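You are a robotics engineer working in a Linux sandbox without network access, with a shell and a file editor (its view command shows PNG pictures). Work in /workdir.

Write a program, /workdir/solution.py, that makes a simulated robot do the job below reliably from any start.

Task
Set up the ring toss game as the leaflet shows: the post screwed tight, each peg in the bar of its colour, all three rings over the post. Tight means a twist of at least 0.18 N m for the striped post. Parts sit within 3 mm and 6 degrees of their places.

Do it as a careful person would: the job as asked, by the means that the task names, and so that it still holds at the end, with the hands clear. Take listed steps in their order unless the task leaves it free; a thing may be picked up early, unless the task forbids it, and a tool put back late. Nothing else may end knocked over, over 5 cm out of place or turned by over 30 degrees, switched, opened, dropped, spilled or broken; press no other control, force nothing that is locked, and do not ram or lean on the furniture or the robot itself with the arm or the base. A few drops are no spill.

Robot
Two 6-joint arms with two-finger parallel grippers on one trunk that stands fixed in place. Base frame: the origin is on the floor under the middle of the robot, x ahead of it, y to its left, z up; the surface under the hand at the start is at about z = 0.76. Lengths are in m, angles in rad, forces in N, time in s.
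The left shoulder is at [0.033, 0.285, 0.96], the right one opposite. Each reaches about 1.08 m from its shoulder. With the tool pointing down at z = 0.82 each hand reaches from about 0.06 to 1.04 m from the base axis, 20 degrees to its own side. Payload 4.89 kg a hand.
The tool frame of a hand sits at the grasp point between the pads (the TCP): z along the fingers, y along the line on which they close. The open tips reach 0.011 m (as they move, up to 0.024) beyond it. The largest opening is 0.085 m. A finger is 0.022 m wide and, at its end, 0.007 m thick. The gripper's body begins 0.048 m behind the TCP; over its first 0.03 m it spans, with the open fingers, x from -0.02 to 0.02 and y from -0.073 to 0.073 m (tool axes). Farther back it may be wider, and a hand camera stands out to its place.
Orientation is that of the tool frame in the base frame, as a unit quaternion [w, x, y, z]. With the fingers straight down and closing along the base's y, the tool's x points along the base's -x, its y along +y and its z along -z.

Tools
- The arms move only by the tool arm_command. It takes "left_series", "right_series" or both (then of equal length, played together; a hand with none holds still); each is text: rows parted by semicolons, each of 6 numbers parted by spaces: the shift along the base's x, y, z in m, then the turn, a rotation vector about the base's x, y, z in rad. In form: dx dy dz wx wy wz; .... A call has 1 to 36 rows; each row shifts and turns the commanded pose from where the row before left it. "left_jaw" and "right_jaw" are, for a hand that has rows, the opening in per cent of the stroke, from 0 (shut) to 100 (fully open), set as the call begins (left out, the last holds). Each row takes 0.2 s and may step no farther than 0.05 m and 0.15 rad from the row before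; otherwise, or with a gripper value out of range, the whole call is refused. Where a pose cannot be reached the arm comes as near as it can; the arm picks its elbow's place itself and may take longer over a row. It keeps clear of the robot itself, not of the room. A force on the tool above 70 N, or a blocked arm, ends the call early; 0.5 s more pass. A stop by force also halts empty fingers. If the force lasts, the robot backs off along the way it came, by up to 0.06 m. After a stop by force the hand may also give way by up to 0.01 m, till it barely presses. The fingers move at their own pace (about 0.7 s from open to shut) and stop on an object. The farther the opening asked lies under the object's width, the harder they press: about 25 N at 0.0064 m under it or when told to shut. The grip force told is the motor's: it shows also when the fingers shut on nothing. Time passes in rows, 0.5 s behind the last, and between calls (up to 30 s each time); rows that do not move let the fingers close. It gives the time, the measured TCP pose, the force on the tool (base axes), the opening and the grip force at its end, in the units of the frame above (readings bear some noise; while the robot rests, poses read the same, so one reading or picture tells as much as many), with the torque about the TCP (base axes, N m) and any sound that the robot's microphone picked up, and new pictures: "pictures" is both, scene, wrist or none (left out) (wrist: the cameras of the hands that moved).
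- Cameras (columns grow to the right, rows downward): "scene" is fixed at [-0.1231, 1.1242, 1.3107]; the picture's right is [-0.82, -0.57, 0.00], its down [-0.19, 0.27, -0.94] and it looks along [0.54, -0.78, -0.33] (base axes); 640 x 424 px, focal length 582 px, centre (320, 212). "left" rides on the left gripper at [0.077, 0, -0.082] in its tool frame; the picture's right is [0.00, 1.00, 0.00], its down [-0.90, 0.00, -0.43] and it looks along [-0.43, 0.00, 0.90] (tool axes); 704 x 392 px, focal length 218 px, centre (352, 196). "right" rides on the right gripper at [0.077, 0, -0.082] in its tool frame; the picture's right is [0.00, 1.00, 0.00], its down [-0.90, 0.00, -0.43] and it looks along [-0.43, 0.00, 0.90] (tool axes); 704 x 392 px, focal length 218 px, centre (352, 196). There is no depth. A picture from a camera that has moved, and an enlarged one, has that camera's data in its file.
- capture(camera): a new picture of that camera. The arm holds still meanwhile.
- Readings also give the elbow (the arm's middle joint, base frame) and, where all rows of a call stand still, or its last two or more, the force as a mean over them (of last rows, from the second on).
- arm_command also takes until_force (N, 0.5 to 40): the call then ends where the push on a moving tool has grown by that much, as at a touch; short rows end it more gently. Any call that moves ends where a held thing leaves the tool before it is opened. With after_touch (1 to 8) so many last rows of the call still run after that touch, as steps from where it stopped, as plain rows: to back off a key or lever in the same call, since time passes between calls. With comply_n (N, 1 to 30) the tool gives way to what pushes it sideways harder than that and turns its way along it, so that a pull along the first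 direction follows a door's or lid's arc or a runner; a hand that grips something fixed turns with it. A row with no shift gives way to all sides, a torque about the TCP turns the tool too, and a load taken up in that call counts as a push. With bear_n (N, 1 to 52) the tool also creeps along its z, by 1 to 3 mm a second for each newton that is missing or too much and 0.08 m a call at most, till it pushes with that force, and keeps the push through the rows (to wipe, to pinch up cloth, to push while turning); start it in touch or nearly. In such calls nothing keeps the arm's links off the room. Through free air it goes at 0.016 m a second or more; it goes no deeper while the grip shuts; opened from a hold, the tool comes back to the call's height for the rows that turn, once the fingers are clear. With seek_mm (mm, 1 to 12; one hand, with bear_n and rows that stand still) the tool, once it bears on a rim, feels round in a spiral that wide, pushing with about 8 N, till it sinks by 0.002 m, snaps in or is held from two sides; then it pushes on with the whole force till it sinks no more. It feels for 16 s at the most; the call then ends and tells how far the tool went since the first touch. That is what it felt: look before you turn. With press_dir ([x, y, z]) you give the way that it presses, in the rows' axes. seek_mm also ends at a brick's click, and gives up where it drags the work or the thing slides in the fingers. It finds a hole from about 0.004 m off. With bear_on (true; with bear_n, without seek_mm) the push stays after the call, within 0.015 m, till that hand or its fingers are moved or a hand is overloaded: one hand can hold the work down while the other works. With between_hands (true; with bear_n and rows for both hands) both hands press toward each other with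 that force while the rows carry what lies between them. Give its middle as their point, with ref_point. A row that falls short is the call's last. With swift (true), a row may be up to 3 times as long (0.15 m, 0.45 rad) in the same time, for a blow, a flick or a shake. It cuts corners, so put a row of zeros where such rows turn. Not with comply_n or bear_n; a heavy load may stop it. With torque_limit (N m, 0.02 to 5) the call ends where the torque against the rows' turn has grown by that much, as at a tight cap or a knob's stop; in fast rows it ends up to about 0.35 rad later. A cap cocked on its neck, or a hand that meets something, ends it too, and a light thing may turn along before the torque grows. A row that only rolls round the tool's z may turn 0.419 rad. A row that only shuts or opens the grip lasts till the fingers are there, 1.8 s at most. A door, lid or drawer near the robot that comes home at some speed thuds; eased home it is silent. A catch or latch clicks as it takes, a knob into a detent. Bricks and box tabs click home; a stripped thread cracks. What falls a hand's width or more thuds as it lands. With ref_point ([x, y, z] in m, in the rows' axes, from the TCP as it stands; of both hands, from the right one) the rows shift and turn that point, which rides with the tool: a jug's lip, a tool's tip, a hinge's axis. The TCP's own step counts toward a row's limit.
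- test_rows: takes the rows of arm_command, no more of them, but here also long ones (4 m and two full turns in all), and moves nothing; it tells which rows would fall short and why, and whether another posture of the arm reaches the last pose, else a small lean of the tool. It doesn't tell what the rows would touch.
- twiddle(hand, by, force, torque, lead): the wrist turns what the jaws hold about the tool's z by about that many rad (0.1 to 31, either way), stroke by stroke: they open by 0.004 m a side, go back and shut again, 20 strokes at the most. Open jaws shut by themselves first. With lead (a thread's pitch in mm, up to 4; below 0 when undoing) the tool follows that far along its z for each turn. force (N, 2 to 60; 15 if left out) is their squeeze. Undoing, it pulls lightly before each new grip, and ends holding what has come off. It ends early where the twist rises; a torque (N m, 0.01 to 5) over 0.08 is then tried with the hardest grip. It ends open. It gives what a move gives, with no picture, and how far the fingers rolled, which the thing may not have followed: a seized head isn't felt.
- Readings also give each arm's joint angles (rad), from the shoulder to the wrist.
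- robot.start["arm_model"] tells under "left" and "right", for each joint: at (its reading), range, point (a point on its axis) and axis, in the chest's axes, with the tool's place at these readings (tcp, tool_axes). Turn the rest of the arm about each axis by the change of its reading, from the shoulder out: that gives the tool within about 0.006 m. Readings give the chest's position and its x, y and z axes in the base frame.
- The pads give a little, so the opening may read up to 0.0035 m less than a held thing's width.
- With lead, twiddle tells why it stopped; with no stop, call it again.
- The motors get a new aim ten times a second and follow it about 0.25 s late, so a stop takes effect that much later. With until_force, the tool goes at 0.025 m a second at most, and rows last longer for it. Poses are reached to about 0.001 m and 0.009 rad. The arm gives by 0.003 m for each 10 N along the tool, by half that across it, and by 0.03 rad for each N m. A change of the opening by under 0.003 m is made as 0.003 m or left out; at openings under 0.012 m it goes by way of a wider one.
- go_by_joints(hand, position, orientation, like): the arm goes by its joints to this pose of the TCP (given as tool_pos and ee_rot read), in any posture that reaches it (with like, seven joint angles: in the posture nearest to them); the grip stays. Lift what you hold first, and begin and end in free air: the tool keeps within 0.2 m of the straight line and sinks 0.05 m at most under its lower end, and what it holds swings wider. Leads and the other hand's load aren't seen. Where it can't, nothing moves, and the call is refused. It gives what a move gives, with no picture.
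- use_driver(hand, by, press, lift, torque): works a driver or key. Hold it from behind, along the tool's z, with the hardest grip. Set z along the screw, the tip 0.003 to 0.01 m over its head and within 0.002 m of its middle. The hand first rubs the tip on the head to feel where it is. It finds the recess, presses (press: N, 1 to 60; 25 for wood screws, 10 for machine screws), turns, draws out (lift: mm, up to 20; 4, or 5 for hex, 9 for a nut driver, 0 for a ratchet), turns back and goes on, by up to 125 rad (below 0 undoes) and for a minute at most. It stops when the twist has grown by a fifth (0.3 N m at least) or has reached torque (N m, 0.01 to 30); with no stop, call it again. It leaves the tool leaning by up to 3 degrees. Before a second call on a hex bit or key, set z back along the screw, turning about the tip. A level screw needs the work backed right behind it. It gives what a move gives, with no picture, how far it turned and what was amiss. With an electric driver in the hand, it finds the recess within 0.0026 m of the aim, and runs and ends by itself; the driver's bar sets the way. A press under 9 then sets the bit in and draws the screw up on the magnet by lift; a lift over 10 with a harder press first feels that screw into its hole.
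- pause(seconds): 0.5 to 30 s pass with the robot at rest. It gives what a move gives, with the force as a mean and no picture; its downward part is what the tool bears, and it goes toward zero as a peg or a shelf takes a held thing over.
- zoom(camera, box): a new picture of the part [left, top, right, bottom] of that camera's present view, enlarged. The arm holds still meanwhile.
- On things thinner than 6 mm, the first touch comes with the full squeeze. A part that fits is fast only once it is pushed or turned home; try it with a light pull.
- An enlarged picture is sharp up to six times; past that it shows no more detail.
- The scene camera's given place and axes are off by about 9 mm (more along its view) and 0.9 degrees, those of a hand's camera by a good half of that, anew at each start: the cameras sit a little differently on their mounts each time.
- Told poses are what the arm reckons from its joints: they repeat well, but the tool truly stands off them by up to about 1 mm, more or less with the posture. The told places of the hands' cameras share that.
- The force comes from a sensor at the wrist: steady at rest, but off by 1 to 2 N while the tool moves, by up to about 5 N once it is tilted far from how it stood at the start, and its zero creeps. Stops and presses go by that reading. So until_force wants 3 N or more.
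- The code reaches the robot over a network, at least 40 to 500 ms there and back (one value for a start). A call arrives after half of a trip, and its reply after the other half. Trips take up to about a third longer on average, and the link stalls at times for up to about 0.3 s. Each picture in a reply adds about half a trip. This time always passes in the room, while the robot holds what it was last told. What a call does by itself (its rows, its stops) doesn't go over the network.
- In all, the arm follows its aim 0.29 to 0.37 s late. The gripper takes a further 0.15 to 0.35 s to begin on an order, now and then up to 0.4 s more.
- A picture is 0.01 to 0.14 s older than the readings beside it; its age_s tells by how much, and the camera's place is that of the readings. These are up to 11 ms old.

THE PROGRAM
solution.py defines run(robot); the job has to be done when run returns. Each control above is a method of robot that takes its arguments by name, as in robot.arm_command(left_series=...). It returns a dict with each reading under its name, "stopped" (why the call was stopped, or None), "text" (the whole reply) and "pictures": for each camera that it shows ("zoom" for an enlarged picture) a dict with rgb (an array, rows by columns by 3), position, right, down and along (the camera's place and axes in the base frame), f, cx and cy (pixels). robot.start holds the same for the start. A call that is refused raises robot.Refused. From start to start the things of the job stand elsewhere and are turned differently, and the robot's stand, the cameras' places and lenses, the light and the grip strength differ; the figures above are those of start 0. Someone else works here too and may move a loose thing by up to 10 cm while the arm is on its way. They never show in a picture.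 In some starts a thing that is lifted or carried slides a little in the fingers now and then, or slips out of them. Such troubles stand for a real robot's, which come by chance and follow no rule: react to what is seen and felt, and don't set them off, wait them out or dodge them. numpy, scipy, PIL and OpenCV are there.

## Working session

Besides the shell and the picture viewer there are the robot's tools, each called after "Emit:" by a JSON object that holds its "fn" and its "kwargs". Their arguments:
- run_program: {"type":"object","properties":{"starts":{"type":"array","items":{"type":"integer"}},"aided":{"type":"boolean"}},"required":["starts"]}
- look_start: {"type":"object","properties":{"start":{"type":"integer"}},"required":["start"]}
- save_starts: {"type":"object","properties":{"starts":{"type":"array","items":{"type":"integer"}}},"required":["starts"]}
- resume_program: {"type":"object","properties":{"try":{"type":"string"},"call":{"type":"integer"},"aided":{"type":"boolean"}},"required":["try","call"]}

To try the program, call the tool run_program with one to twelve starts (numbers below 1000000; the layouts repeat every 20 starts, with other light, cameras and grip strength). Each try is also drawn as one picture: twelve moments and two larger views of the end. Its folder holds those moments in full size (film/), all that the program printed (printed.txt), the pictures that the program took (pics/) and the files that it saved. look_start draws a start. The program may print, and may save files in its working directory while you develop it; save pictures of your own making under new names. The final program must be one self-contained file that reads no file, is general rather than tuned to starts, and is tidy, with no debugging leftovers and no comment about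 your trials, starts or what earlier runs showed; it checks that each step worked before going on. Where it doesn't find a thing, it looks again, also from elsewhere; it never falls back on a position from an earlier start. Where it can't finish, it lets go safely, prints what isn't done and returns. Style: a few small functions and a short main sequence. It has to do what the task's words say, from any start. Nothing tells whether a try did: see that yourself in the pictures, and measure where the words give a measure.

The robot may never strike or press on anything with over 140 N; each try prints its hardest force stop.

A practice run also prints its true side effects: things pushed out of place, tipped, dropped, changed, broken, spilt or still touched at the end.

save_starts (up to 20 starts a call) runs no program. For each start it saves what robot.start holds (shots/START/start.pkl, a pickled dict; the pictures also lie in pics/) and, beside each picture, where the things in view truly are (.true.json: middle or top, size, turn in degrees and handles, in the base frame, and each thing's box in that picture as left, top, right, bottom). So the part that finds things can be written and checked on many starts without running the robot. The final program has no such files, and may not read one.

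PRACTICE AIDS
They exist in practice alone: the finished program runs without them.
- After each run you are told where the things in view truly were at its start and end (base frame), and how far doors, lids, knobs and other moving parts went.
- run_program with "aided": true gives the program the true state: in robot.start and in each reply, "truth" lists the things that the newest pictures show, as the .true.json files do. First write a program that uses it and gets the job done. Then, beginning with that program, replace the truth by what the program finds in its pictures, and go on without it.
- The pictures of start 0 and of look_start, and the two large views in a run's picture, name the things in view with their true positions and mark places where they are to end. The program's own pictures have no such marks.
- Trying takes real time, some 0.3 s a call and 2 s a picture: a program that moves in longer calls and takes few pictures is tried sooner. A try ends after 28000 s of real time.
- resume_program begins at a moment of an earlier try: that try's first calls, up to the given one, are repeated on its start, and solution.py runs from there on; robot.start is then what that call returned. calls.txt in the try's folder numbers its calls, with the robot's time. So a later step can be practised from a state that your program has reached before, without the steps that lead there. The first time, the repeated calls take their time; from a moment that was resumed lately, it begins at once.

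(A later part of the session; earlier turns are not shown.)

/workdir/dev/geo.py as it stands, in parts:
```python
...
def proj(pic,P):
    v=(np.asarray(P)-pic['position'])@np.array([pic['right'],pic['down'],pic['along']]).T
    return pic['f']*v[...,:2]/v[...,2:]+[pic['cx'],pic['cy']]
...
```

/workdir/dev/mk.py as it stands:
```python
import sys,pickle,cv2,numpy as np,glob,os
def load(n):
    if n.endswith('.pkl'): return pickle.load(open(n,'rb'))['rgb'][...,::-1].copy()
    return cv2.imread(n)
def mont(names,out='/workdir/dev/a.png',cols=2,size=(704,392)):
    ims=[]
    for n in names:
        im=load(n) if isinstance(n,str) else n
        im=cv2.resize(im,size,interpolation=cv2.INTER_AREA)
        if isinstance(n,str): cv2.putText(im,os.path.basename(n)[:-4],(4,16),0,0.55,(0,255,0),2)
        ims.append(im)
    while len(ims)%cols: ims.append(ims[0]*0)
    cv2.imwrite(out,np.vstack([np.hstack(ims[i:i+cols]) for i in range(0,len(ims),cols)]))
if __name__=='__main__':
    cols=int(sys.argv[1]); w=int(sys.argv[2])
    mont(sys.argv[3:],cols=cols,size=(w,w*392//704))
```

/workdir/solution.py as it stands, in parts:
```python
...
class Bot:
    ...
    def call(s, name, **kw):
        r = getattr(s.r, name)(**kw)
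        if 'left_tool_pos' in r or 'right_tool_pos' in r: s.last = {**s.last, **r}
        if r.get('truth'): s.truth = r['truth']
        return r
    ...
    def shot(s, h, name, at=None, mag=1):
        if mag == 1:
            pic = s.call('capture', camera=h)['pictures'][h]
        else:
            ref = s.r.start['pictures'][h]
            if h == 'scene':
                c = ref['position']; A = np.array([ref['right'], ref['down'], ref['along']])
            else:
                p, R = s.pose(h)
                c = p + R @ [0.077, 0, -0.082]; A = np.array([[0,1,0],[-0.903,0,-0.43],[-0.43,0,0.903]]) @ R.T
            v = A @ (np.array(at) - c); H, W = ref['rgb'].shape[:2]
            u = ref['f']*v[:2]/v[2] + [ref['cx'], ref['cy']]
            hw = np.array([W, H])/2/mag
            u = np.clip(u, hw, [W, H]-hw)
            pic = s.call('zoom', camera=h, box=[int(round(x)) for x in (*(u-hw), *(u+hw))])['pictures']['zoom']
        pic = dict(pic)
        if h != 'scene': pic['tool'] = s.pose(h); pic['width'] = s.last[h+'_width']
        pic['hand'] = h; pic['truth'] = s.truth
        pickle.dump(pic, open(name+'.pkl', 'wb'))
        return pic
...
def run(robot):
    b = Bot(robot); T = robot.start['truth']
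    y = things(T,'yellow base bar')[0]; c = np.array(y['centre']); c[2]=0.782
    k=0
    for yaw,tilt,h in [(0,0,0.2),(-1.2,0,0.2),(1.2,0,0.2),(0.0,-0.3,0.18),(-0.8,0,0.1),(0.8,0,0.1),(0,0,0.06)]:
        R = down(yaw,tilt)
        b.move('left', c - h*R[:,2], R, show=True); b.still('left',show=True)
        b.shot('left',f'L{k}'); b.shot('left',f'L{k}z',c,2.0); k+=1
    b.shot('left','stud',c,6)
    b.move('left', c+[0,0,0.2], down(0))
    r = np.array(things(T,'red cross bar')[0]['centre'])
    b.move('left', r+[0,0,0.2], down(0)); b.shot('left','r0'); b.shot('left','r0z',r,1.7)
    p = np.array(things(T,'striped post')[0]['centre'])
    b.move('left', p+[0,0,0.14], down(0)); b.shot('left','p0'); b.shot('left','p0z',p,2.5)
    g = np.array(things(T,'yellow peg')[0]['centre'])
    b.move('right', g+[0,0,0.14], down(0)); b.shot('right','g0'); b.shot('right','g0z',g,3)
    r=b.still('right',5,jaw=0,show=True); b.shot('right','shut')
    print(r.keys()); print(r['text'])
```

View /workdir/dev/a.png

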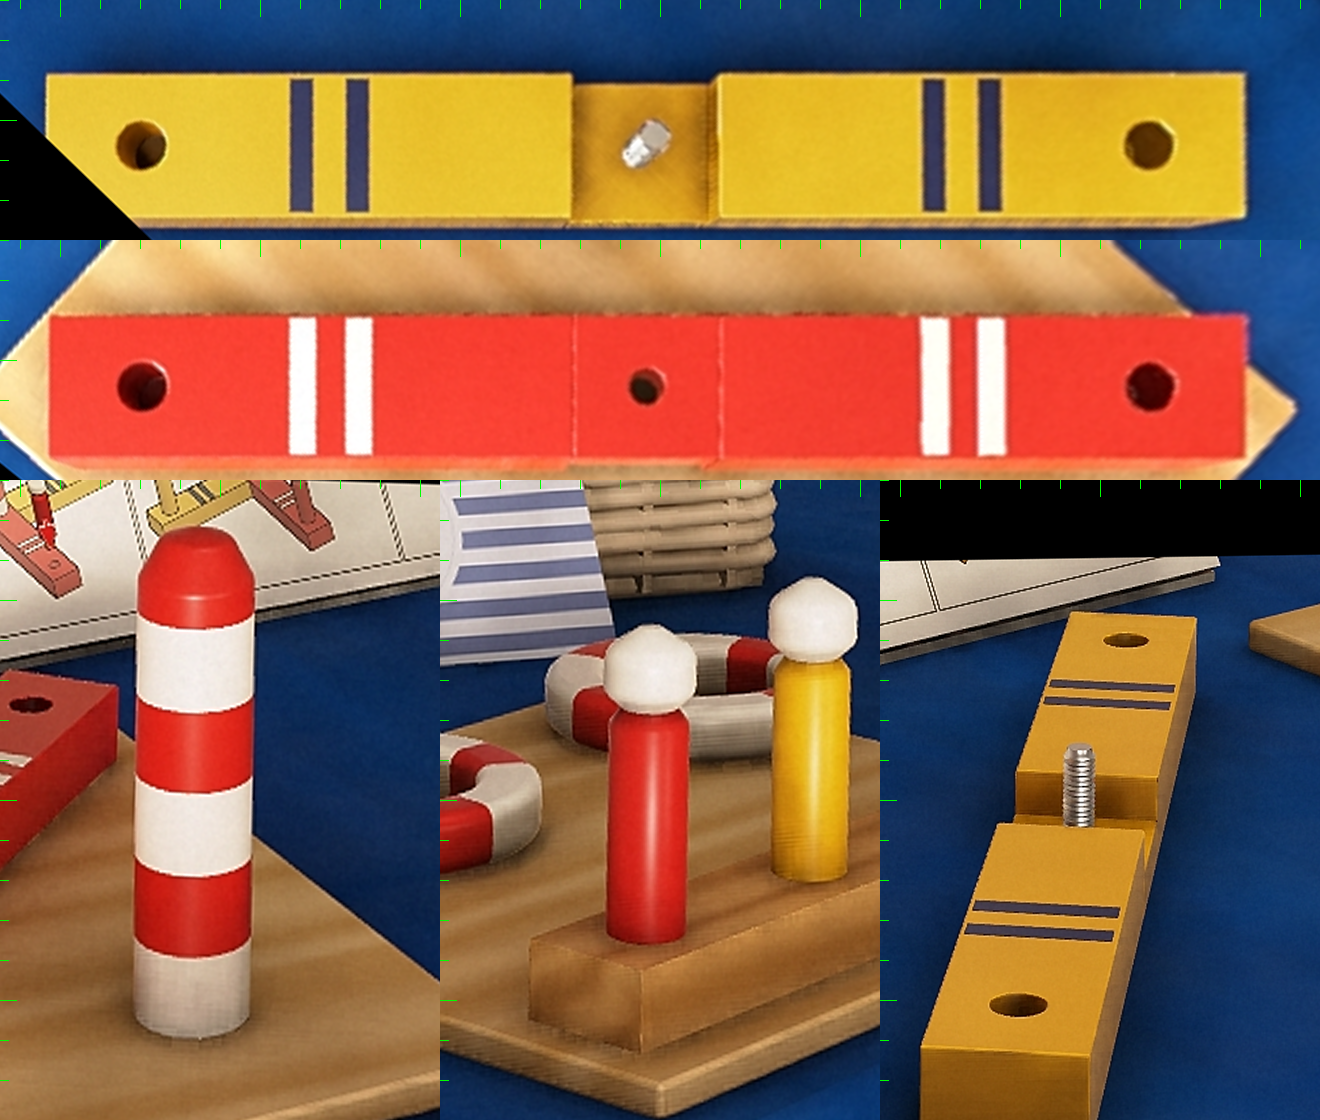

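```bash
cd /workdir; cat > dev/vis.py <<'E'
import cv2
import numpy as np
from scipy.ndimage import map_coordinates
from scipy.spatial.transform import Rotation

# ---------------------------------------------------------------- poses (4 x 4 matrices)


def pose(x=0.0, y=0.0, z=0.0, rx=0.0, ry=0.0, rz=0.0):
    """The pose with this shift and this rotation vector."""
    T = np.eye(4)
    T[:3, :3] = Rotation.from_rotvec([rx, ry, rz]).as_matrix()
    T[:3, 3] = x, y, z
    return T


def apply(T, points):
    return np.asarray(points) @ T[:3, :3].T + T[:3, 3]


def nudged(T, step):
    """T shifted, and turned about its own origin, by a step given in base axes."""
    new = pose(0, 0, 0, *step[3:]) @ T
    new[:3, 3] = T[:3, 3] + step[:3]
    return new


def between(A, B):
    """The step that takes pose A to pose B."""
    turn = Rotation.from_matrix(B[:3, :3] @ A[:3, :3].T).as_rotvec()
    return np.r_[B[:3, 3] - A[:3, 3], turn]


def unit(v):
    return v / (np.linalg.norm(v, axis=-1, keepdims=True) + 1e-12)


# ---------------------------------------------------------------- shapes of the parts

RED, YELLOW, WHITE, DARK, WOOD, PLAIN = range(6)
BAR_HEIGHT, HOLE_AT, POST_HEIGHT, PEG_HEIGHT, TENON = 0.022, 0.126, 0.119, 0.075, 0.016
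RING_RADIUS, RING_TUBE = 0.0375, 0.0085


class Shape:
    """A painted mesh, made of closed sheets of four-sided faces."""

    def __init__(self, name, *sheets):
        self.name = name
        quads, paints, ends, sides = [], [], [], []
        for grid, paint in sheets:
            rolled = np.roll(grid, -1, axis=1)
            face = sum(map(len, quads)) + np.arange(paint.size).reshape(paint.shape)
            quads.append(np.stack([grid[:-1], rolled[:-1], rolled[1:], grid[1:]], 2).reshape(-1, 4, 3))
            paints.append(paint.ravel())
            ends += [np.stack([grid[:-1], grid[1:]], 2), np.stack([grid[1:-1], rolled[1:-1]], 2)]
            sides += [np.stack([face, np.roll(face, 1, axis=1)], 2), np.stack([face[:-1], face[1:]], 2)]
        self.quads, self.paint = np.concatenate(quads), np.concatenate(paints)
        self.ends = np.concatenate([e.reshape(-1, 2, 3) for e in ends])
        self.sides = np.concatenate([s.reshape(-1, 2) for s in sides])
        self.centre = self.quads.mean(1)
        self.normal = unit(np.cross(self.quads[:, 2] - self.quads[:, 0], self.quads[:, 3] - self.quads[:, 1]))


def lathe(profile, x=0.0, around=32, fine=0.004):
    """A sheet turned about z from (radius, height, paint up to the next point)."""
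    rows, paints = [profile[0][:2]], []
    for (r0, z0, paint), (r1, z1, _) in zip(profile, profile[1:]):
        count = int(np.hypot(r1 - r0, z1 - z0) / fine) + 1
        rows += list(np.linspace([r0, z0], [r1, z1], count + 1)[1:])
        paints += [paint] * count
    r, z = np.array(rows).T[:, :, None]
    angle = np.arange(around) * 2 * np.pi / around
    grid = np.stack([x + r * np.cos(angle), r * np.sin(angle), z + 0 * angle], 2)
    return grid, np.repeat(np.array(paints)[:, None], around, 1)


def bar_sheets(paint, stripe, notch, holes):
    """A bar along x with its top at z = 0; notch gives its foot and top in the middle."""
    cuts = np.r_[0.006, 0.0184, np.linspace(0.0185, 0.069, 8), 0.075, 0.083, np.linspace(0.089, 0.15, 10)]
    cuts = np.r_[-cuts[::-1], cuts]
    across = np.linspace(0.018, -0.018, 6)
    grid = []
    for x in cuts:
        foot, top = notch if abs(x) < 0.01845 else (-BAR_HEIGHT, 0.0)
        grid.append([(x, y, top) for y in across] + [(x, y, foot) for y in across[::-1]])
    grid = np.array([[(-0.15, 0, -0.011)] * 12] + grid + [[(0.15, 0, -0.011)] * 12])
    middle = np.abs(grid[:-1, 0, 0] + grid[1:, 0, 0]) / 2
    paints = np.full((len(middle), 12), paint)
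    paints[np.abs(np.abs(middle - 0.079) - 0.007) < 0.001, :5] = stripe
    discs = [lathe([(r + 0.002, 1e-4, paint), (r, 1e-4, DARK), (0, 1e-4, DARK)], x, 20, 1) for x, r in holes]
    return [(grid, paints)] + discs


def peg_shape(name, paint):
    """A peg with its shoulder at z = 0."""
    head = [(0.0112 * np.sin(a), 0.0645 - 0.0108 * np.cos(a), WHITE) for a in np.linspace(0.9, np.pi, 10)]
    return Shape(name, lathe([(0, -TENON, WOOD), (0.0058, -TENON, WOOD), (0.0058, 0, PLAIN),
                              (0.01, 0, paint), (0.01, 0.054, PLAIN)] + head))


def post_shape():
    bands = [(0.0145, 0.02 * k, RED if k % 2 else WHITE) for k in range(6)]
    top = [(0.0145, 0.108, RED), (0.009, 0.1175, RED), (0, POST_HEIGHT, RED)]
    return Shape("post", lathe([(0, 0, PLAIN)] + bands + top))


def ring_shape():
    angles = np.linspace(-np.pi / 2, 1.5 * np.pi, 17)
    grid, paint = lathe([(RING_RADIUS + RING_TUBE * np.cos(a), RING_TUBE * np.sin(a), WHITE) for a in angles], around=48)
    paint[:, np.arange(48) % 12 < 4] = RED
    return Shape("ring", (grid, paint))


PEG_HOLES = [(-HOLE_AT, 0.0063), (HOLE_AT, 0.0063)]
BASE_BAR = Shape("yellow bar", *bar_sheets(YELLOW, DARK, (-BAR_HEIGHT, -0.011), PEG_HOLES))
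CROSS_BAR = Shape("red bar", *bar_sheets(RED, WHITE, (-0.011, 0.0), PEG_HOLES + [(0.0, 0.0046)]))
YELLOW_PEG, RED_PEG = peg_shape("yellow peg", YELLOW), peg_shape("red peg", RED)
POST, RING = post_shape(), ring_shape()

# ---------------------------------------------------------------- seeing


def ramp(value, low, high):
    return np.clip((value - low) / (high - low), 0, 1)


class View:
    """A picture with its camera's pose and, for each paint, how much each pixel looks like it."""

    def __init__(self, picture, mount):
        self.told = np.eye(4)
        self.told[:3] = np.array([picture[k] for k in ("right", "down", "along", "position")]).T
        self.camera = self.told @ mount
        self.f, self.middle = picture["f"], np.array([picture["cx"], picture["cy"]]) - 0.5
        self.rgb = cv2.GaussianBlur(picture["rgb"].astype(np.float32), (0, 0), 0.7)
        r, g, b = self.rgb.transpose(2, 0, 1) + 4
        most, least = np.maximum(np.maximum(r, g), b), np.minimum(np.minimum(r, g), b)
        self.paints = np.stack([
            ramp((r - g) / most, 0.35, 0.55) * ramp((g - b) / most, 0.3, 0.2),
            ramp((g - b) / most, 0.36, 0.5),
            ramp(least / most, 0.55, 0.72) * ramp(most, 60, 100),
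            ramp(most / cv2.dilate(most, np.ones((11, 11))), 0.85, 0.65),
            ramp((r - b) / most, 0.1, 0.25) * ramp((r - g) / most, 0.5, 0.4),
            0 * r], 2)

    def project(self, points, camera=None):
        """Pixels and depths of points in the base frame."""
        local = apply(np.linalg.inv(self.camera if camera is None else camera), points)
        depth = np.maximum(local[..., 2], 1e-3)
        return self.f * local[..., :2] / depth[..., None] + self.middle, depth

    def holds(self, pixels, border=0):
        return np.all((pixels >= border) & (pixels <= np.array(self.rgb.shape[1::-1]) - 1 - border), axis=-1)

    def likeness(self, pixels, paint):
        col, row = np.clip(np.rint(pixels), 0, np.array(self.rgb.shape[1::-1]) - 1).astype(int).T
        return self.paints[row.T, col.T, paint]


def outline(shape, T, view):
    """The unhidden edges of a shape: points on it, their pixels, normals there, and paints on both sides."""
    eye = apply(np.linalg.inv(T), view.camera[:3, 3])
    front = np.sum(shape.normal * (eye - shape.centre), 1) > 0
    corners, depths = view.project(apply(T, shape.quads))
    nearest = np.full(view.rgb.shape[:2], 9.0, np.float32)
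    drawn = np.flatnonzero(front & view.holds(corners, -200).all(1))
    depth, polygons = depths.mean(1), np.rint(np.clip(corners, -999, 9999)).astype(np.int32)
    for face in drawn[np.argsort(-depth[drawn])]:
        cv2.fillConvexPoly(nearest, polygons[face], float(depth[face]))
    paints = np.where(front, shape.paint, 9)[shape.sides]
    inner = np.take_along_axis(shape.sides, paints.argmin(1)[:, None], 1)[:, 0]
    paints.sort(1)
    keep = (paints[:, 0] != paints[:, 1]) & (paints != PLAIN).all(1)
    ends, inner, paints = shape.ends[keep], inner[keep], paints[keep]
    tips, _ = view.project(apply(T, ends))
    pixels, depth = view.project(apply(T, ends.mean(1)))
    normals = unit(tips[:, 1] - tips[:, 0]) @ [[0, 1], [-1, 0]]
    normals *= np.sign(np.sum(normals * (pixels - corners[inner].mean(1)), 1))[:, None]
    keep = view.holds(pixels, 3) & (np.linalg.norm(tips[:, 1] - tips[:, 0], axis=1) > 0.3)
    col, row = np.rint(pixels[keep]).astype(int).T
    keep[keep] = nearest[row, col] > depth[keep] - 0.007
    return ends.mean(1)[keep], pixels[keep], normals[keep], paints[keep], depth[keep]


def find_edges(shape, T, view, reach):
    """Where the picture shows each edge of the outline, up to reach (m) off. Also gives the number looked for."""
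    points, pixels, normals, paints, depth = outline(shape, T, view)
    if not len(points):
        return points, pixels, normals, 0
    span = int(np.clip(reach * view.f / np.median(depth), 2, 60))
    steps = np.arange(-2 * span - 4, 2 * span + 5) / 2
    line = pixels[:, None] + steps[:, None] * normals[:, None]
    colour = cv2.remap(view.rgb, line.astype(np.float32), None, cv2.INTER_LINEAR, borderMode=cv2.BORDER_REPLICATE)
    slope = np.linalg.norm(colour[:, 5:-3] - colour[:, 3:-5], axis=2)
    inside = view.likeness(line, paints[:, :1])
    outside = np.where(paints[:, 1:] == 9, 1 - 0.8 * inside, view.likeness(line, np.minimum(paints[:, 1:], PLAIN)))
    peak = np.zeros(slope.shape, bool)
    peak[:, 1:-1] = (slope[:, 1:-1] >= slope[:, :-2]) & (slope[:, 1:-1] > slope[:, 2:])
    merit = peak * np.minimum(slope, 25) * inside[:, :-8] * outside[:, 8:] * (1 - 0.3 * np.abs(steps[4:-4]) / span)
    found = np.flatnonzero(merit.max(1) > 3)
    best = merit.argmax(1)[found]
    before, at, after = (slope[found, best + k] for k in (-1, 0, 1))
    offset = steps[best + 4] + 0.25 * (after - before) / (2 * at - before - after)
    return points[found], pixels[found] + offset[:, None] * normals[found], normals[found], len(points)


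def fit(shape, guess, views, slack, reach=0.005, mount_slack=None):
    """Fits a shape's pose to the edges in the views; slack tells how far off each coordinate may be.

    With mount_slack the camera's mount is fitted too. Gives the pose, the share of edges that agree, and the mount.
    """
    slack = np.r_[slack, [] if mount_slack is None else mount_slack]
    x = np.zeros(len(slack))

    def cameras(x):
        return [v.camera if mount_slack is None else v.told @ pose(*x[6:]) for v in views]

    def misses(x):
        T = nudged(guess, x[:6])
        return np.concatenate([np.sum((v.project(apply(T, p), c)[0] - at) * n, 1)
                               for v, c, (p, at, n, _) in zip(views, cameras(x), edges)])

    for share in (1, 1, 0.6, 0.35, 0.2):
        edges = [find_edges(shape, nudged(guess, x[:6]), v, max(share * reach, 0.0008)) for v in views]
        if sum(len(e[0]) for e in edges) < 12:
            return guess, 0.0, None
        for _ in range(4):
            miss = misses(x)
            weight = 1 / (1 + (miss / max(0.5, 1.5 * np.median(np.abs(miss)))) ** 2)
            slopes = np.stack([misses(x + 1e-3 * s) - miss for s in np.diag(slack)], 1) * 1e3
            normal = slopes.T * weight * 0.3
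            x -= slack * np.linalg.solve(normal @ slopes + np.eye(len(x)), normal @ miss + x / slack)
        for view, camera in zip(views, cameras(x)):
            view.camera = camera
    T = nudged(guess, x[:6])
    allowed = np.concatenate([np.full(len(e[0]), 0.8 + 0.0004 * v.f / v.project(T[:3, 3])[1]) for v, e in zip(views, edges)])
    return T, np.sum(np.abs(misses(x)) < allowed) / sum(e[3] for e in edges), x[6:]


def candidates(shape, view, lies, low, high, count):
    """The poses, among the given lies anywhere between low and high (x, y), whose paints match best."""
    xs, ys = (np.arange(a, b, 0.003) for a, b in zip(low, high))
    places = np.stack(np.meshgrid(xs, ys, [0.0]), -1).reshape(-1, 3)
    found = []
    for lie in lies:
        normal = shape.normal @ lie[:3, :3].T
        picks = []
        for paint in set(shape.paint) - {WOOD, PLAIN}:
            faces = np.flatnonzero((shape.paint == paint) & (normal[:, 2] > -0.1))
            picks.append(np.random.default_rng(0).choice(faces, 40))
        key = min(picks, key=lambda p: shape.paint[p[0]])
        spots, score = places, 1.0
        for faces in [key[np.argsort(-normal[key] @ unit(view.camera[:3, 3] - lie[:3, 3] - places.mean(0)))[:4]]] + picks:
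            points = spots[:, None] + apply(lie, shape.centre[faces])
            pixels, _ = view.project(points)
            seen = np.sum(unit(view.camera[:3, 3] - points) * normal[faces], 2) > 0.1
            match = np.sum(view.likeness(pixels, shape.paint[faces]) * view.holds(pixels) * seen, 1) / (seen.sum(1) + 0.5)
            score = (score * match if len(faces) > 4 else np.ones(len(match)))[match > 0.25]
            spots = spots[match > 0.25]
        found += [(score[k], pose(*spots[k]) @ lie) for k in np.argsort(-score)[:200]]
    best = []
    for score, T in sorted(found, key=lambda f: -f[0]):
        if len(best) < count and all(np.linalg.norm(T[:3, 3] - B[:3, 3]) > 0.015 for _, B in best):
            best.append((score, T))
    return best
E
cat > dev/draw.py <<'E'
import cv2,numpy as np
def overlay(S,view,items,scale=1,reach=0.001):
    im=cv2.resize(view.rgb.astype(np.uint8)[...,::-1].copy(),None,fx=scale,fy=scale,interpolation=cv2.INTER_CUBIC)
    for shape,T in items:
        o=S.outline(shape,T,view)
        for u in o[1]: cv2.circle(im,tuple(np.rint(((u+0.5)*scale-0.5)*16).astype(int)),14,(0,255,0),-1,cv2.LINE_AA,4)
    return im
E
cat > dev/t1.py <<'E'
import sys,pickle,time; sys.path.insert(0,'/workdir/dev')
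import vis as S, numpy as np, cv2
from vis import *
from draw import *; from mk import mont
np.set_printoptions(precision=4,suppress=True,linewidth=150)
L=lambda n:pickle.load(open('/workdir/runs/003_start2/'+n+'.pkl','rb'))
I=np.eye(4)
v=View(L('L0'),I)
t=time.time()
c=candidates(BASE_BAR,v,[pose(z=0.782,rz=a) for a in np.radians(np.arange(-90,90,3))],(0.5,-0.3),(0.9,0.3),3)
print(time.time()-t,[(s,between(I,T)) for s,T in c])
T0=c[0][1]
FLAT=[.02,.02,.001,.002,.002,.1]
for names in (['L0z','L1z','L2z'],['L0','L1','L2'],['L0z','L1z','L2z','L3z','L4z','L5z'],['L3z','L4z','L5z'],['L0z','L4z','L5z'],['L0','L4','L5']):
    vs=[View(L(n),I) for n in names]
    t=time.time()
    T,sup,m=fit(BASE_BAR,T0,vs,FLAT,0.015,[.005]*3+[.01]*3)
    print(names,between(I,T),sup,m,time.time()-t)
    if len(names)==6: M=pose(*m); TB=T
for n in 'L0 L0z L1 L1z L2 L2z L3 L3z L4 L4z L5 L5z L6 L6z'.split():
    T,sup,_=fit(BASE_BAR,TB,[View(L(n),M)],FLAT,0.003); print(n,between(TB,T)*1000,sup)
ims=[]
for n,items in [('L5z',[(BASE_BAR,TB)]),('r0z',[(CROSS_BAR,pose(.695,.231,.791,rz=np.radians(-51))),(POST,pose(.625,.165,.769)),(RING,pose(.763,.302,.7775,rz=np.radians(-93)))]),('p0z',[(POST,pose(.625,.165,.769))]),('g0z',[(YELLOW_PEG,pose(.612,-.339,.789)),(RED_PEG,pose(.614,-.273,.789))])]:
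    v=View(L(n),M if n[0]!='g' else I); out=[]
    for sh,G in items:
        T,sup,_=fit(sh,G,[v],[.01,.01,.003,.01,.01,.3],0.008); print(n,sh.name,between(G,T)*1000,sup); out.append((sh,T))
    ims.append(overlay(S,v,out))
mont(ims)
E
python3 dev/t1.py
```

```text
1.5707733631134033 [(np.float64(0.8819619002874324), array([ 0.704 , -0.084 ,  0.782 ,  0.    ,  0.    , -0.7854])), (np.float64(0.48575404585734333), array([ 0.692, -0.093,  0.782,  0.   ,  0.   , -0.733])), (np.float64(0.42490476003377786), array([ 0.731 , -0.099 ,  0.782 ,  0.    ,  0.    , -0.8901]))]
['L0z', 'L1z', 'L2z'] [ 0.7095 -0.0837  0.782  -0.0001 -0.0003 -0.8024] 0.9132530120481928 [-0.0005  0.0042  0.0024 -0.0064  0.0045  0.0021] 0.07556319236755371
['L0', 'L1', 'L2'] [ 0.7095 -0.0836  0.782  -0.0001 -0.0002 -0.8026] 0.9438202247191011 [-0.      0.0039  0.0026 -0.0069  0.0035  0.0015] 0.07082462310791016
['L0z', 'L1z', 'L2z', 'L3z', 'L4z', 'L5z'] [ 0.7095 -0.0836  0.781   0.0001  0.0002 -0.8036] 0.925 [-0.0013  0.0037  0.0032 -0.0066  0.0069  0.0046] 0.1407787799835205
['L3z', 'L4z', 'L5z'] [ 0.7095 -0.0834  0.7811 -0.0001  0.     -0.8048] 0.9258312020460358 [-0.0009  0.004   0.0031 -0.0063  0.0055  0.0055] 0.07533717155456543
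['L0z', 'L4z', 'L5z'] [ 0.7095 -0.0834  0.782   0.0001  0.0005 -0.8027] 0.9214659685863874 [-0.0013  0.0046  0.0024 -0.0051  0.0074  0.0036] 0.07516908645629883
['L0', 'L4', 'L5'] [ 0.7095 -0.0832  0.782   0.      0.0001 -0.8025] 0.9618834080717489 [-0.0008  0.0047  0.0025 -0.0046  0.0055  0.0027] 0.06987953186035156
L0 [ 0.055   0.1994  0.1976  0.0109  0.0187 -0.1734] 0.9671052631578947
L0z [ 0.0163 -0.0446  0.1413  0.1102  0.1047  0.1233] 0.9387755102040817
L1 [-0.3126 -0.1656  0.2721 -0.0456 -0.0513 -2.1841] 0.903448275862069
L1z [-0.0634 -0.1273  0.2804 -0.1005 -0.0816 -1.0063] 0.9298245614035088
L2 [ 0.1011  0.0545 -0.0356  0.0229  0.0295 -0.742 ] 0.96
L2z [-0.0145 -0.1178 -0.0262  0.0958  0.1089 -0.1821] 0.9337748344370861
L3 [-0.0061  0.0857  0.1476 -0.0067  0.0088  1.3343] 0.9554140127388535
L3z [-0.1046 -0.0208  0.0181  0.0546  0.0461  1.0451] 0.9733333333333334
L4 [-0.2247  0.2976  0.3662 -0.0331 -0.0266 -0.508 ] 0.98
L4z [-0.1893  0.3333  0.3685 -0.0026 -0.0003 -0.0148] 0.9565217391304348
L5 [ 0.0791  0.2342 -0.0396  0.1913  0.1618 -0.414 ] 0.9861111111111112
L5z [ 0.087   0.1368 -0.1468  0.3827  0.3665 -0.3893] 0.9027777777777778
L6 [ 0.1808 -0.0138  0.3267  0.0133  0.0107  0.6974] 0.7483443708609272
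L6z [ 0.1297 -0.094   0.2969  0.0742  0.052  -0.1659] 0.6476190476190476
L5z yellow bar [ 0.1809  0.0555 -0.1894  2.0243  1.6554  0.444 ] 0.9041095890410958
r0z red bar [-0.8115 -0.5951 -1.0939 -0.03    0.0811 -2.0452] 0.9575757575757575
r0z post [ -0.4535  -0.7676  -0.166    0.2788   1.7611 -44.9199] 0.6363636363636364
r0z ring [  -0.7594   -0.2434    1.6993    1.7772   -2.4528 -259.0837] 0.5502958579881657
p0z post [ -0.8817  -0.6455  -0.8461   0.0265  -0.3297 -83.9798] 0.6171875
g0z yellow peg [  5.22    -3.0544  -1.6159   2.8158 -11.2076 -30.7089] 0.734375
g0z red peg [ 4.9452 -4.99   -2.015   8.0443 -9.3735 92.206 ] 0.6923076923076923
```

View /workdir/dev/a.png

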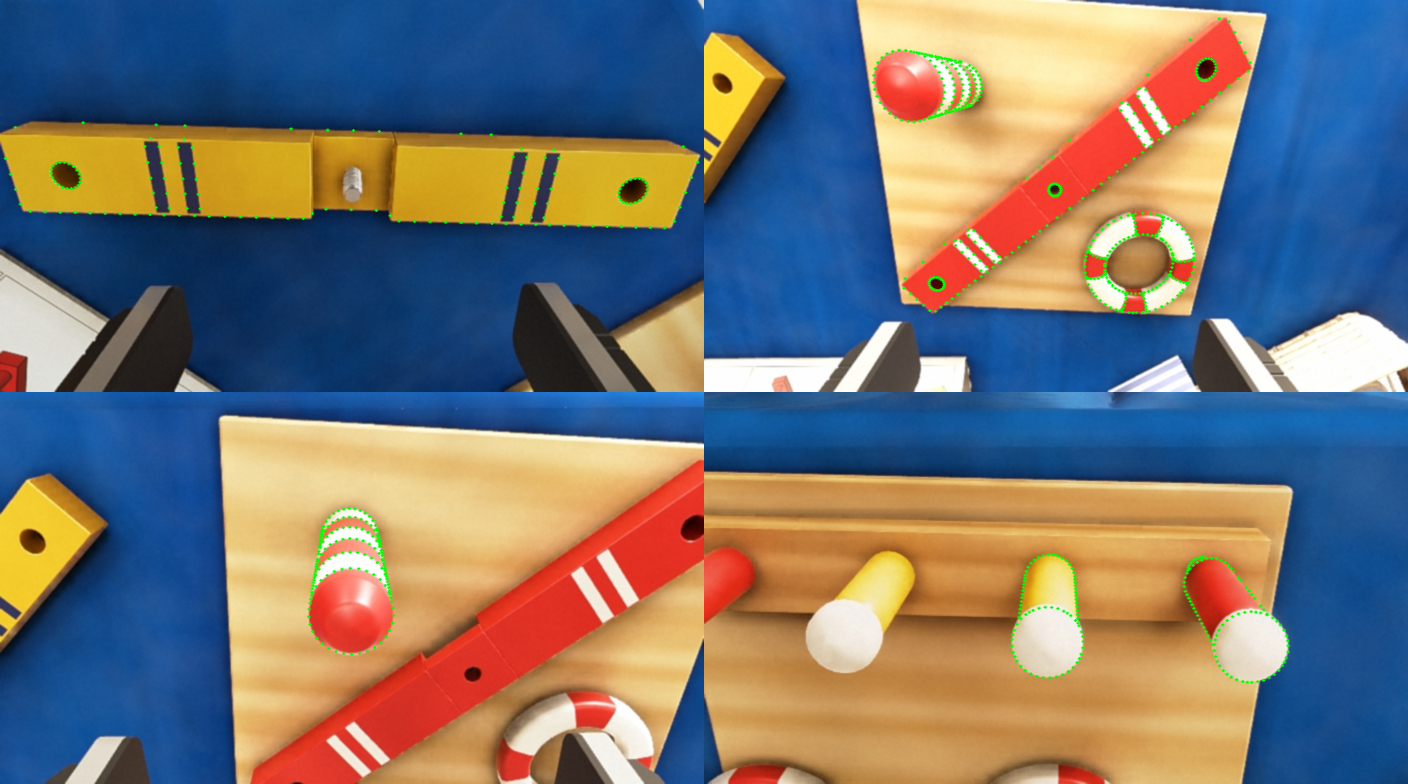

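```bash
cd /workdir; cat > dev/hand1.py <<'E'

import pickle
np.set_printoptions(precision=4,suppress=True,linewidth=150)
DOWN = pose(ry=np.pi)
CAMERA = np.array([[0, -0.9028, -0.4301, 0.077], [1, 0, 0, 0], [0, -0.4301, 0.9028, -0.081], [0, 0, 0, 1]])
def mm(A,B):
    d=between(A,B); return np.round(np.r_[d[:3]*1000,np.degrees(d[3:])],2)
class Hand:
    shots=0
    def __init__(self, robot, side):
        self.robot, self.side, self.mount = robot, side, np.eye(4)
        self.lens = robot.start["pictures"].get(side, dict(f=217.9,cx=352,cy=196))
        self.read(robot.start)
    def read(self, reply):
        w, *xyz = reply[self.side + "_ee_rot"]
        self.tool = pose(*reply[self.side + "_tool_pos"], *Rotation.from_quat([*xyz, w]).as_rotvec())
        self.width, self.force = reply[self.side + "_width"], np.array(reply[self.side + "_wrist_force"])
        self.reply=reply
        return reply
    def show(self,tag=''):
        r=self.reply
        keep=[l for l in r['text'].split('\n') if not l.startswith(('chest','truth','left_' if self.side=='right' else 'right_')) and 'elbow' not in l and 'joint' not in l]
        print(tag, r['stopped'], '|', ' '.join(keep).replace(self.side+'_','')[:600])
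    def play(self, rows, jaw=None, **options):
        options[self.side + "_series"] = "; ".join(" ".join(f"{v:.5f}" for v in row) for row in rows)
        if jaw is not None:
            options[self.side + "_jaw"] = float(np.clip(jaw / 0.085 * 100, 0, 100))
        r=self.read(self.robot.arm_command(**options))
        if r['stopped']: self.show('STOP')
        return r
    def go(self, goal, jaw=None, pace=0.035, **options):
        step = between(self.tool, goal)
        count = int(min(34, 1 + np.pi / 2 * max(np.linalg.norm(step[:3]) / pace, np.linalg.norm(step[3:]) / 0.14) + 1))
        shares = np.diff(-np.cos(np.linspace(0, np.pi, count + 1))) / 2
        return self.play([*np.outer(shares, step), np.zeros(6)], jaw, **options)
    def wait(self, rows=3, jaw=None, **options):
        return self.play(np.zeros((rows, 6)), jaw, **options)
    def look(self, at=None, zoom=1.0, name=''):
        if zoom == 1:
            picture = self.robot.capture(camera=self.side)["pictures"][self.side]
        else:
            local = apply(np.linalg.inv(self.tool @ CAMERA @ self.mount), at)
            middle = np.array([self.lens["cx"], self.lens["cy"]])
            centre = np.clip(self.lens["f"] * local[:2] / local[2] + middle, middle / zoom, 2 * middle - middle / zoom)
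            box = np.rint(np.r_[centre - middle / zoom, centre + middle / zoom]).astype(int).tolist()
            picture = self.robot.zoom(camera=self.side, box=box)["pictures"]["zoom"]
        Hand.shots+=1
        pickle.dump(dict(picture,mount=self.mount,tool=self.tool,width=self.width,side=self.side),open(f'v{Hand.shots:03d}_{name}.pkl','wb'))
        return View(picture, self.mount)
def up(T,h): return pose(z=h)@T
def above(T,h,yaw): return pose(T[0,3],T[1,3],T[2,3]+h,rz=yaw)@DOWN
def yaw_of(T): return np.arctan2(T[1,0],T[0,0])
FLAT=[.02,.02,.001,.002,.002,.1]
def calibrate(hand,bar):
    views=[]
    s=1 if hand.side=='left' else -1
    for yaw,h in ((0,0.2),(-1.0*s,0.15),(1.0*s,0.15)):
        hand.go(above(bar,h,yaw)); views.append(hand.look(bar[:3,3],1.4,'cal'))
    T,sup,m=fit(BASE_BAR,bar,views,FLAT,0.015,[.005]*3+[.01]*3)
    T,sup,m=fit(BASE_BAR,T,views,FLAT,0.004,[.005]*3+[.01]*3)
    hand.mount=pose(*m); print('cal',hand.side,between(np.eye(4),T),sup,m)
    return T
def truth(robot,name,z,extra=0):
    return [pose(*t['centre'][:2],z,rz=np.radians(t['yaw']+extra)) for t in robot.start['truth'] if t['name']==name]
def half_turn(T,yaw):
    return T if np.cos(yaw_of(T)-yaw)>0 else T@pose(rz=np.pi)
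E
cat dev/vis.py dev/hand1.py > solution.py; cat >> solution.py <<'E'
def run(robot):
    L,R=Hand(robot,'left'),Hand(robot,'right')
    base=truth(robot,'yellow base bar',0.782,45)[0]; red=truth(robot,'red cross bar',0.791)[0]; post=truth(robot,'striped post',0.769)[0]
    R.go(pose(0.5,-0.45,1.0)@DOWN)
    base=calibrate(L,base)
    L.go(above(red,0.2,0),jaw=0.06)
    v=L.look(red[:3,3],1.4,'red')
    red,s,_=fit(CROSS_BAR,red,[v],FLAT,0.008); print('red',between(np.eye(4),red),s)
    post,s,_=fit(POST,post,[v],FLAT,0.008); print('post',between(np.eye(4),post),s)
    red=half_turn(red,0)
    GRIP=pose(0.036,0,0.002)@DOWN
    L.go(up(red@GRIP,0.12)); L.go(up(red@GRIP,0.02)); L.go(red@GRIP,until_force=8); L.show('down')
    L.wait(5,jaw=0); L.show('grip')
    held=np.linalg.inv(L.tool)@red
    L.go(up(L.tool,0.14)); L.show('lift')
    FREE=[.005,.002,.005,.02,.1,.02]
    def inhand(shape,zoom,at):
        G=L.tool@held; v=L.look(apply(G,at),zoom,'held'); T,s,_=fit(shape,G,[v],[.005]*3+[.05]*3,0.005); print('held',mm(G,T),s); return np.linalg.inv(L.tool)@T,v
    held,v=inhand(CROSS_BAR,1.5,[0.01,0,0])
    goal=half_turn(base@pose(rz=np.pi/2),0)
    L.go(up(goal,0.14)@np.linalg.inv(held)); L.go(up(goal,0.035)@np.linalg.inv(held))
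    for k in range(2):
        held,v=inhand(CROSS_BAR,1 if k==0 else 1.5,[0,0,0])
        T,s,_=fit(BASE_BAR,base,[v],FLAT,0.004); print('base',mm(base,T),s); base=T
        goal=half_turn(base@pose(rz=np.pi/2),0)
        L.go(up(goal,0.03)@np.linalg.inv(held))
    end=goal@np.linalg.inv(held); print('end',end[:3,3])
    L.go(up(end,-0.004),pace=0.004,until_force=8); L.show('insert')
    L.wait(8,bear_n=20); L.show('bear')
    held,v=inhand(CROSS_BAR,1,[0,0,0])
    L.wait(4,jaw=0.06); L.go(up(L.tool,0.2))
    v=L.look(base[:3,3],1.4,'cross')
    T,s,_=fit(BASE_BAR,base,[v],FLAT,0.004); print('base',mm(base,T),s); base=T
    T,s,_=fit(CROSS_BAR,goal,[v],[.01,.01,.01,.03,.03,.1],0.004); print('red',mm(goal,T),s)
    # post
    L.go(above(post,0.2,0),jaw=0.06)
    v=L.look(apply(post,[0,0,0.06]),2.5,'post'); T,s,_=fit(POST,post,[v],FLAT,0.008); print('post',mm(post,T),s); post=T
    L.go(above(post,0.14,0)); L.go(above(post,0.09,0),until_force=8); L.wait(5,jaw=0); L.show('grip')
    held=np.linalg.inv(L.tool)@post
    L.go(up(L.tool,0.04)); held,v=inhand(POST,2,[0,0,0.07]); print(held)
    goal=pose(*base[:3,3],rz=yaw_of(L.tool@held))
    L.go(up(goal,0.025)@np.linalg.inv(held))
    held,v=inhand(POST,2,[0,0,0.07]); print(held)
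    v=L.look(); T,s,_=fit(BASE_BAR,base,[v],FLAT,0.004); print('base',mm(base,T),s); base=T
    goal=pose(*base[:3,3],rz=yaw_of(L.tool@held))
    L.go(up(goal,0.02)@np.linalg.inv(held)); print('end',(goal@np.linalg.inv(held))[:3,3])
    L.go(goal@np.linalg.inv(held),pace=0.004,until_force=5); L.show('post down')
    L.look(apply(goal,[0,0,0.02]),3,'poston')
    print(repr(L.mount),repr(base))
E
```

```text
(no output)
```

Emit:
{"fn": "run_program", "kwargs": {"starts": [2], "aided": true}}

```text
start 2: the program ran to its end; ended at 79 s after 40 calls; force stops 0; side effects: toss post is still touched; picture: runs/004_start2/film.png
truly, at the start (base frame, m): yellow base bar middle [0.71, -0.083, 0.777], turned -91.0 degrees; red cross bar middle [0.695, 0.231, 0.78], turned -51.0 degrees; red peg middle [0.614, -0.273, 0.818], turned -91.0 degrees; yellow peg middle [0.612, -0.339, 0.818], turned -91.0 degrees; yellow peg middle [0.611, -0.405, 0.818], turned -91.0 degrees; red peg middle [0.609, -0.471, 0.818], turned -91.0 degrees; lifebuoy ring middle [0.763, 0.302, 0.777], turned -93.0 degrees; lifebuoy ring middle [0.763, -0.339, 0.777], turned 69.0 degrees; lifebuoy ring middle [0.763, -0.485, 0.777], turned -179.0 degrees; striped post middle [0.625, 0.165, 0.828], turned -93.0 degrees; peg board middle [0.697, -0.374, 0.774], turned -91.0 degrees; striped menu card middle [0.927, -0.504, 0.799], turned -121.0 degrees; bar board middle [0.695, 0.231, 0.771], turned -93.0 degrees; wrapped lifebuoy biscuit middle [0.944, -0.637, 0.831], turned -119.0 degrees; wrapped whale biscuit middle [1.004, -0.535, 0.831], turned -119.0 degrees; wrapped lifebuoy biscuit middle [0.945, -0.636, 0.813], turned -122.0 degrees
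truly, at the end (base frame, m): yellow base bar middle [0.71, -0.083, 0.777], turned -91.0 degrees; red cross bar middle [0.71, -0.084, 0.78], turned 45.0 degrees; red peg middle [0.614, -0.273, 0.818], turned -91.0 degrees; yellow peg middle [0.612, -0.339, 0.818], turned -91.0 degrees; yellow peg middle [0.611, -0.405, 0.818], turned -91.0 degrees; red peg middle [0.609, -0.471, 0.818], turned -91.0 degrees; lifebuoy ring middle [0.763, 0.302, 0.777], turned -93.0 degrees; lifebuoy ring middle [0.763, -0.339, 0.777], turned 69.0 degrees; lifebuoy ring middle [0.763, -0.485, 0.777], turned -179.0 degrees; striped post middle [0.709, -0.084, 0.852], turned -93.0 degrees; ring toss leaflet middle [0.97, -0.07, 0.893], turned -90.0 degrees; peg board middle [0.697, -0.374, 0.774], turned -91.0 degrees; bar board middle [0.695, 0.231, 0.771], turned -93.0 degrees
e: 50.7 tool_pos: [0.737, -0.0578, 0.8047] ee_rot: [-0.007, -0.374, 0.927, -0.003] wrist_force: [-1.9, 1.9, 17.5] mean force: [-2.02, 2.16, 15.55] torque: [-0.44, 0.01, -0.04] width: 0.0359 gripper_force: 38.8
held [ 0.11  0.47  2.05 -1.7   1.43  0.02] 0.865546218487395
base [ 0.16 -0.4   0.18  0.    0.   -0.07] 0.9014084507042254
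red [-0.61  0.26  7.76 -0.38 -0.41  0.63] 0.8598726114649682
post [-0.25  0.7  -0.18 -0.03  0.01 -0.19] 0.6953125
grip None | time: 68.7 tool_pos: [0.6246, 0.1645, 0.8585] ee_rot: [-0.001, 0.0, 1.0, 0.003] wrist_force: [0.2, 0.4, 0.8] mean force: [0.46, 0.39, 0.56] torque: [0.01, 0.05, 0.02] width: 0.0289 gripper_force: 38.5
held [-0.05  0.4   0.54  0.15  0.07  0.11] 0.65
[[ 0.0416 -0.9991  0.0004 -0.    ]
 [-0.9991 -0.0416  0.0042 -0.0003]
 [-0.0042 -0.0006 -1.      0.0894]
 [ 0.      0.      0.      1.    ]]
held [ 0.02 -0.04  0.8  -0.02 -0.    0.12] 0.66875
[[ 0.0394 -0.9992  0.0004 -0.0001]
 [-0.9992 -0.0394  0.0046 -0.0003]
 [-0.0046 -0.0006 -1.      0.0886]
 [ 0.      0.      0.      1.    ]]
base [-0.05  0.31  0.12 -0.01 -0.01  0.04] 0.7692307692307693
end [ 0.7098 -0.0837  0.8709]
STOP stopped in row 7 (left hand): the force on the tool changed by as much as was asked; the commanded pose now lies on the row's line, as far along as the tool got | time: 78.8 tool_pos: [0.709, -0.084, 0.8821] ee_rot: [-0.001, 0.0, 1.0, 0.003] wrist_force: [0.4, 1.0, 1.2] torque: [-0.11, -0.03, 0.01] width: 0.0289 gripper_force: 38.3 stopped in row 7 (left hand): the force on the tool changed by as much as was asked; the commanded pose now lies on the row's line, as far along as the tool got
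post down stopped in row 7 (left hand): the force on the tool changed by as much as was asked; the commanded pose now lies on the row's line, as far along as the tool got | time: 78.8 tool_pos: [0.709, -0.084, 0.8821] ee_rot: [-0.001, 0.0, 1.0, 0.003] wrist_force: [0.4, 1.0, 1.2] torque: [-0.11, -0.03, 0.01] width: 0.0289 gripper_force: 38.3 stopped in row 7 (left hand): the force on the tool changed by as much as was asked; the commanded pose now lies on the row's line, as far along as the tool got
array([[ 1.    , -0.0014,  0.0029, -0.0002],
       [ 0.0014,  1.    ,  0.0065,  0.0044],
       [-0.0029, -0.0065,  1.    ,  0.0026],
       [ 0.    ,  0.    ,  0.    ,  1.    ]]) array([[ 0.6955,  0.7186, -0.0004,  0.7098],
       [-0.7186,  0.6955,  0.0008, -0.0836],
       [ 0.0009, -0.0002,  1.    ,  0.7822],
       [ 0.    ,  0.    ,  0.    ,  1.    ]])
```

```bash
cd /workdir/runs/004_start2; cut -c1-420 printed.txt | head -22; ls *.pkl; python3 ../../dev/mk.py 2 704 v005*.pkl v006*.pkl v008*.pkl v009*.pkl v012*.pkl v014*.pkl
```

```text
cal left [ 0.7099 -0.0839  0.782  -0.0003 -0.0005 -0.8019] 0.9504504504504504 [-0.0002  0.0044  0.0026 -0.0065  0.0029  0.0014]
red [ 0.6943  0.2298  0.7908 -0.     -0.0001 -0.8898] 0.975609756097561
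post [ 0.6248  0.1637  0.7687 -0.0003 -0.0001 -1.6111] 0.625
down None | time: 29.7 tool_pos: [0.7168, 0.2011, 0.7925] ee_rot: [0.0, 0.43, 0.903, 0.001] wrist_force: [0.7, 0.3, 0.5] torque: [-0.03, 0.11, 0.0] width: 0.0603 gripper_force: 0.0
grip None | time: 31.9 tool_pos: [0.717, 0.201, 0.7926] ee_rot: [0.001, 0.432, 0.902, 0.0] wrist_force: [0.5, 0.7, 0.6] mean force: [0.69, 0.41, 0.89] torque: [-0.12, 0.01, -0.01] width: 0.0359 gripper_force: 38.9
lift None | time: 34.6 tool_pos: [0.7171, 0.2008, 0.9326] ee_rot: [0.001, 0.432, 0.902, 0.0] wrist_force: [0.4, 0.0, -2.4] torque: [-0.03, 0.03, -0.01] width: 0.0359 gripper_force: 39.6
held [ 0.04  0.21 -0.67 -0.41 -0.4  -0.33] 0.8461538461538461
held [-0.04 -0.87  1.08 -0.78  0.39  0.17] 0.8403361344537815
base [ 0.09  0.37 -0.05 -0.01 -0.01  0.  ] 0.8802816901408451
held [ 0.13  0.04 -1.58  0.11 -0.98  0.12] 0.9206349206349206
base [-0.26  0.02 -0.04 -0.    0.    0.04] 0.8
end [ 0.7366 -0.0575  0.7846]
STOP stopped in row 8 (left hand): the force on the tool changed by as much as was asked; the commanded pose now lies on the row's line, as far along as the tool got | time: 48.3 tool_pos: [0.7367, -0.0581, 0.8057] ee_rot: [-0.007, -0.373, 0.928, 0.003] wrist_force: [0.1, 1.1, 1.5] torque: [-0.07, 0.0, 0.01] width: 0.0359 gripper_force: 38.5 stopped in row 8 (left hand): the force on the tool changed by as much as wa
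insert stopped in row 8 (left hand): the force on the tool changed by as much as was asked; the commanded pose now lies on the row's line, as far along as the tool got | time: 48.3 tool_pos: [0.7367, -0.0581, 0.8057] ee_rot: [-0.007, -0.373, 0.928, 0.003] wrist_force: [0.1, 1.1, 1.5] torque: [-0.07, 0.0, 0.01] width: 0.0359 gripper_force: 38.5 stopped in row 8 (left hand): the force on the tool changed by as much as 
bear None | time: 50.7 tool_pos: [0.737, -0.0578, 0.8047] ee_rot: [-0.007, -0.374, 0.927, -0.003] wrist_force: [-1.9, 1.9, 17.5] mean force: [-2.02, 2.16, 15.55] torque: [-0.44, 0.01, -0.04] width: 0.0359 gripper_force: 38.8
held [ 0.11  0.47  2.05 -1.7   1.43  0.02] 0.865546218487395
base [ 0.16 -0.4   0.18  0.    0.   -0.07] 0.9014084507042254
red [-0.61  0.26  7.76 -0.38 -0.41  0.63] 0.8598726114649682
post [-0.25  0.7  -0.18 -0.03  0.01 -0.19] 0.6953125
grip None | time: 68.7 tool_pos: [0.6246, 0.1645, 0.8585] ee_rot: [-0.001, 0.0, 1.0, 0.003] wrist_force: [0.2, 0.4, 0.8] mean force: [0.46, 0.39, 0.56] torque: [0.01, 0.05, 0.02] width: 0.0289 gripper_force: 38.5
held [-0.05  0.4   0.54  0.15  0.07  0.11] 0.65
[[ 0.0416 -0.9991  0.0004 -0.    ]
v001_cal.pkl
v002_cal.pkl
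v003_cal.pkl
v004_red.pkl
v005_held.pkl
v006_held.pkl
v007_held.pkl
v008_held.pkl
v009_cross.pkl
v010_post.pkl
v011_held.pkl
v012_held.pkl
v013_.pkl
v014_poston.pkl
```

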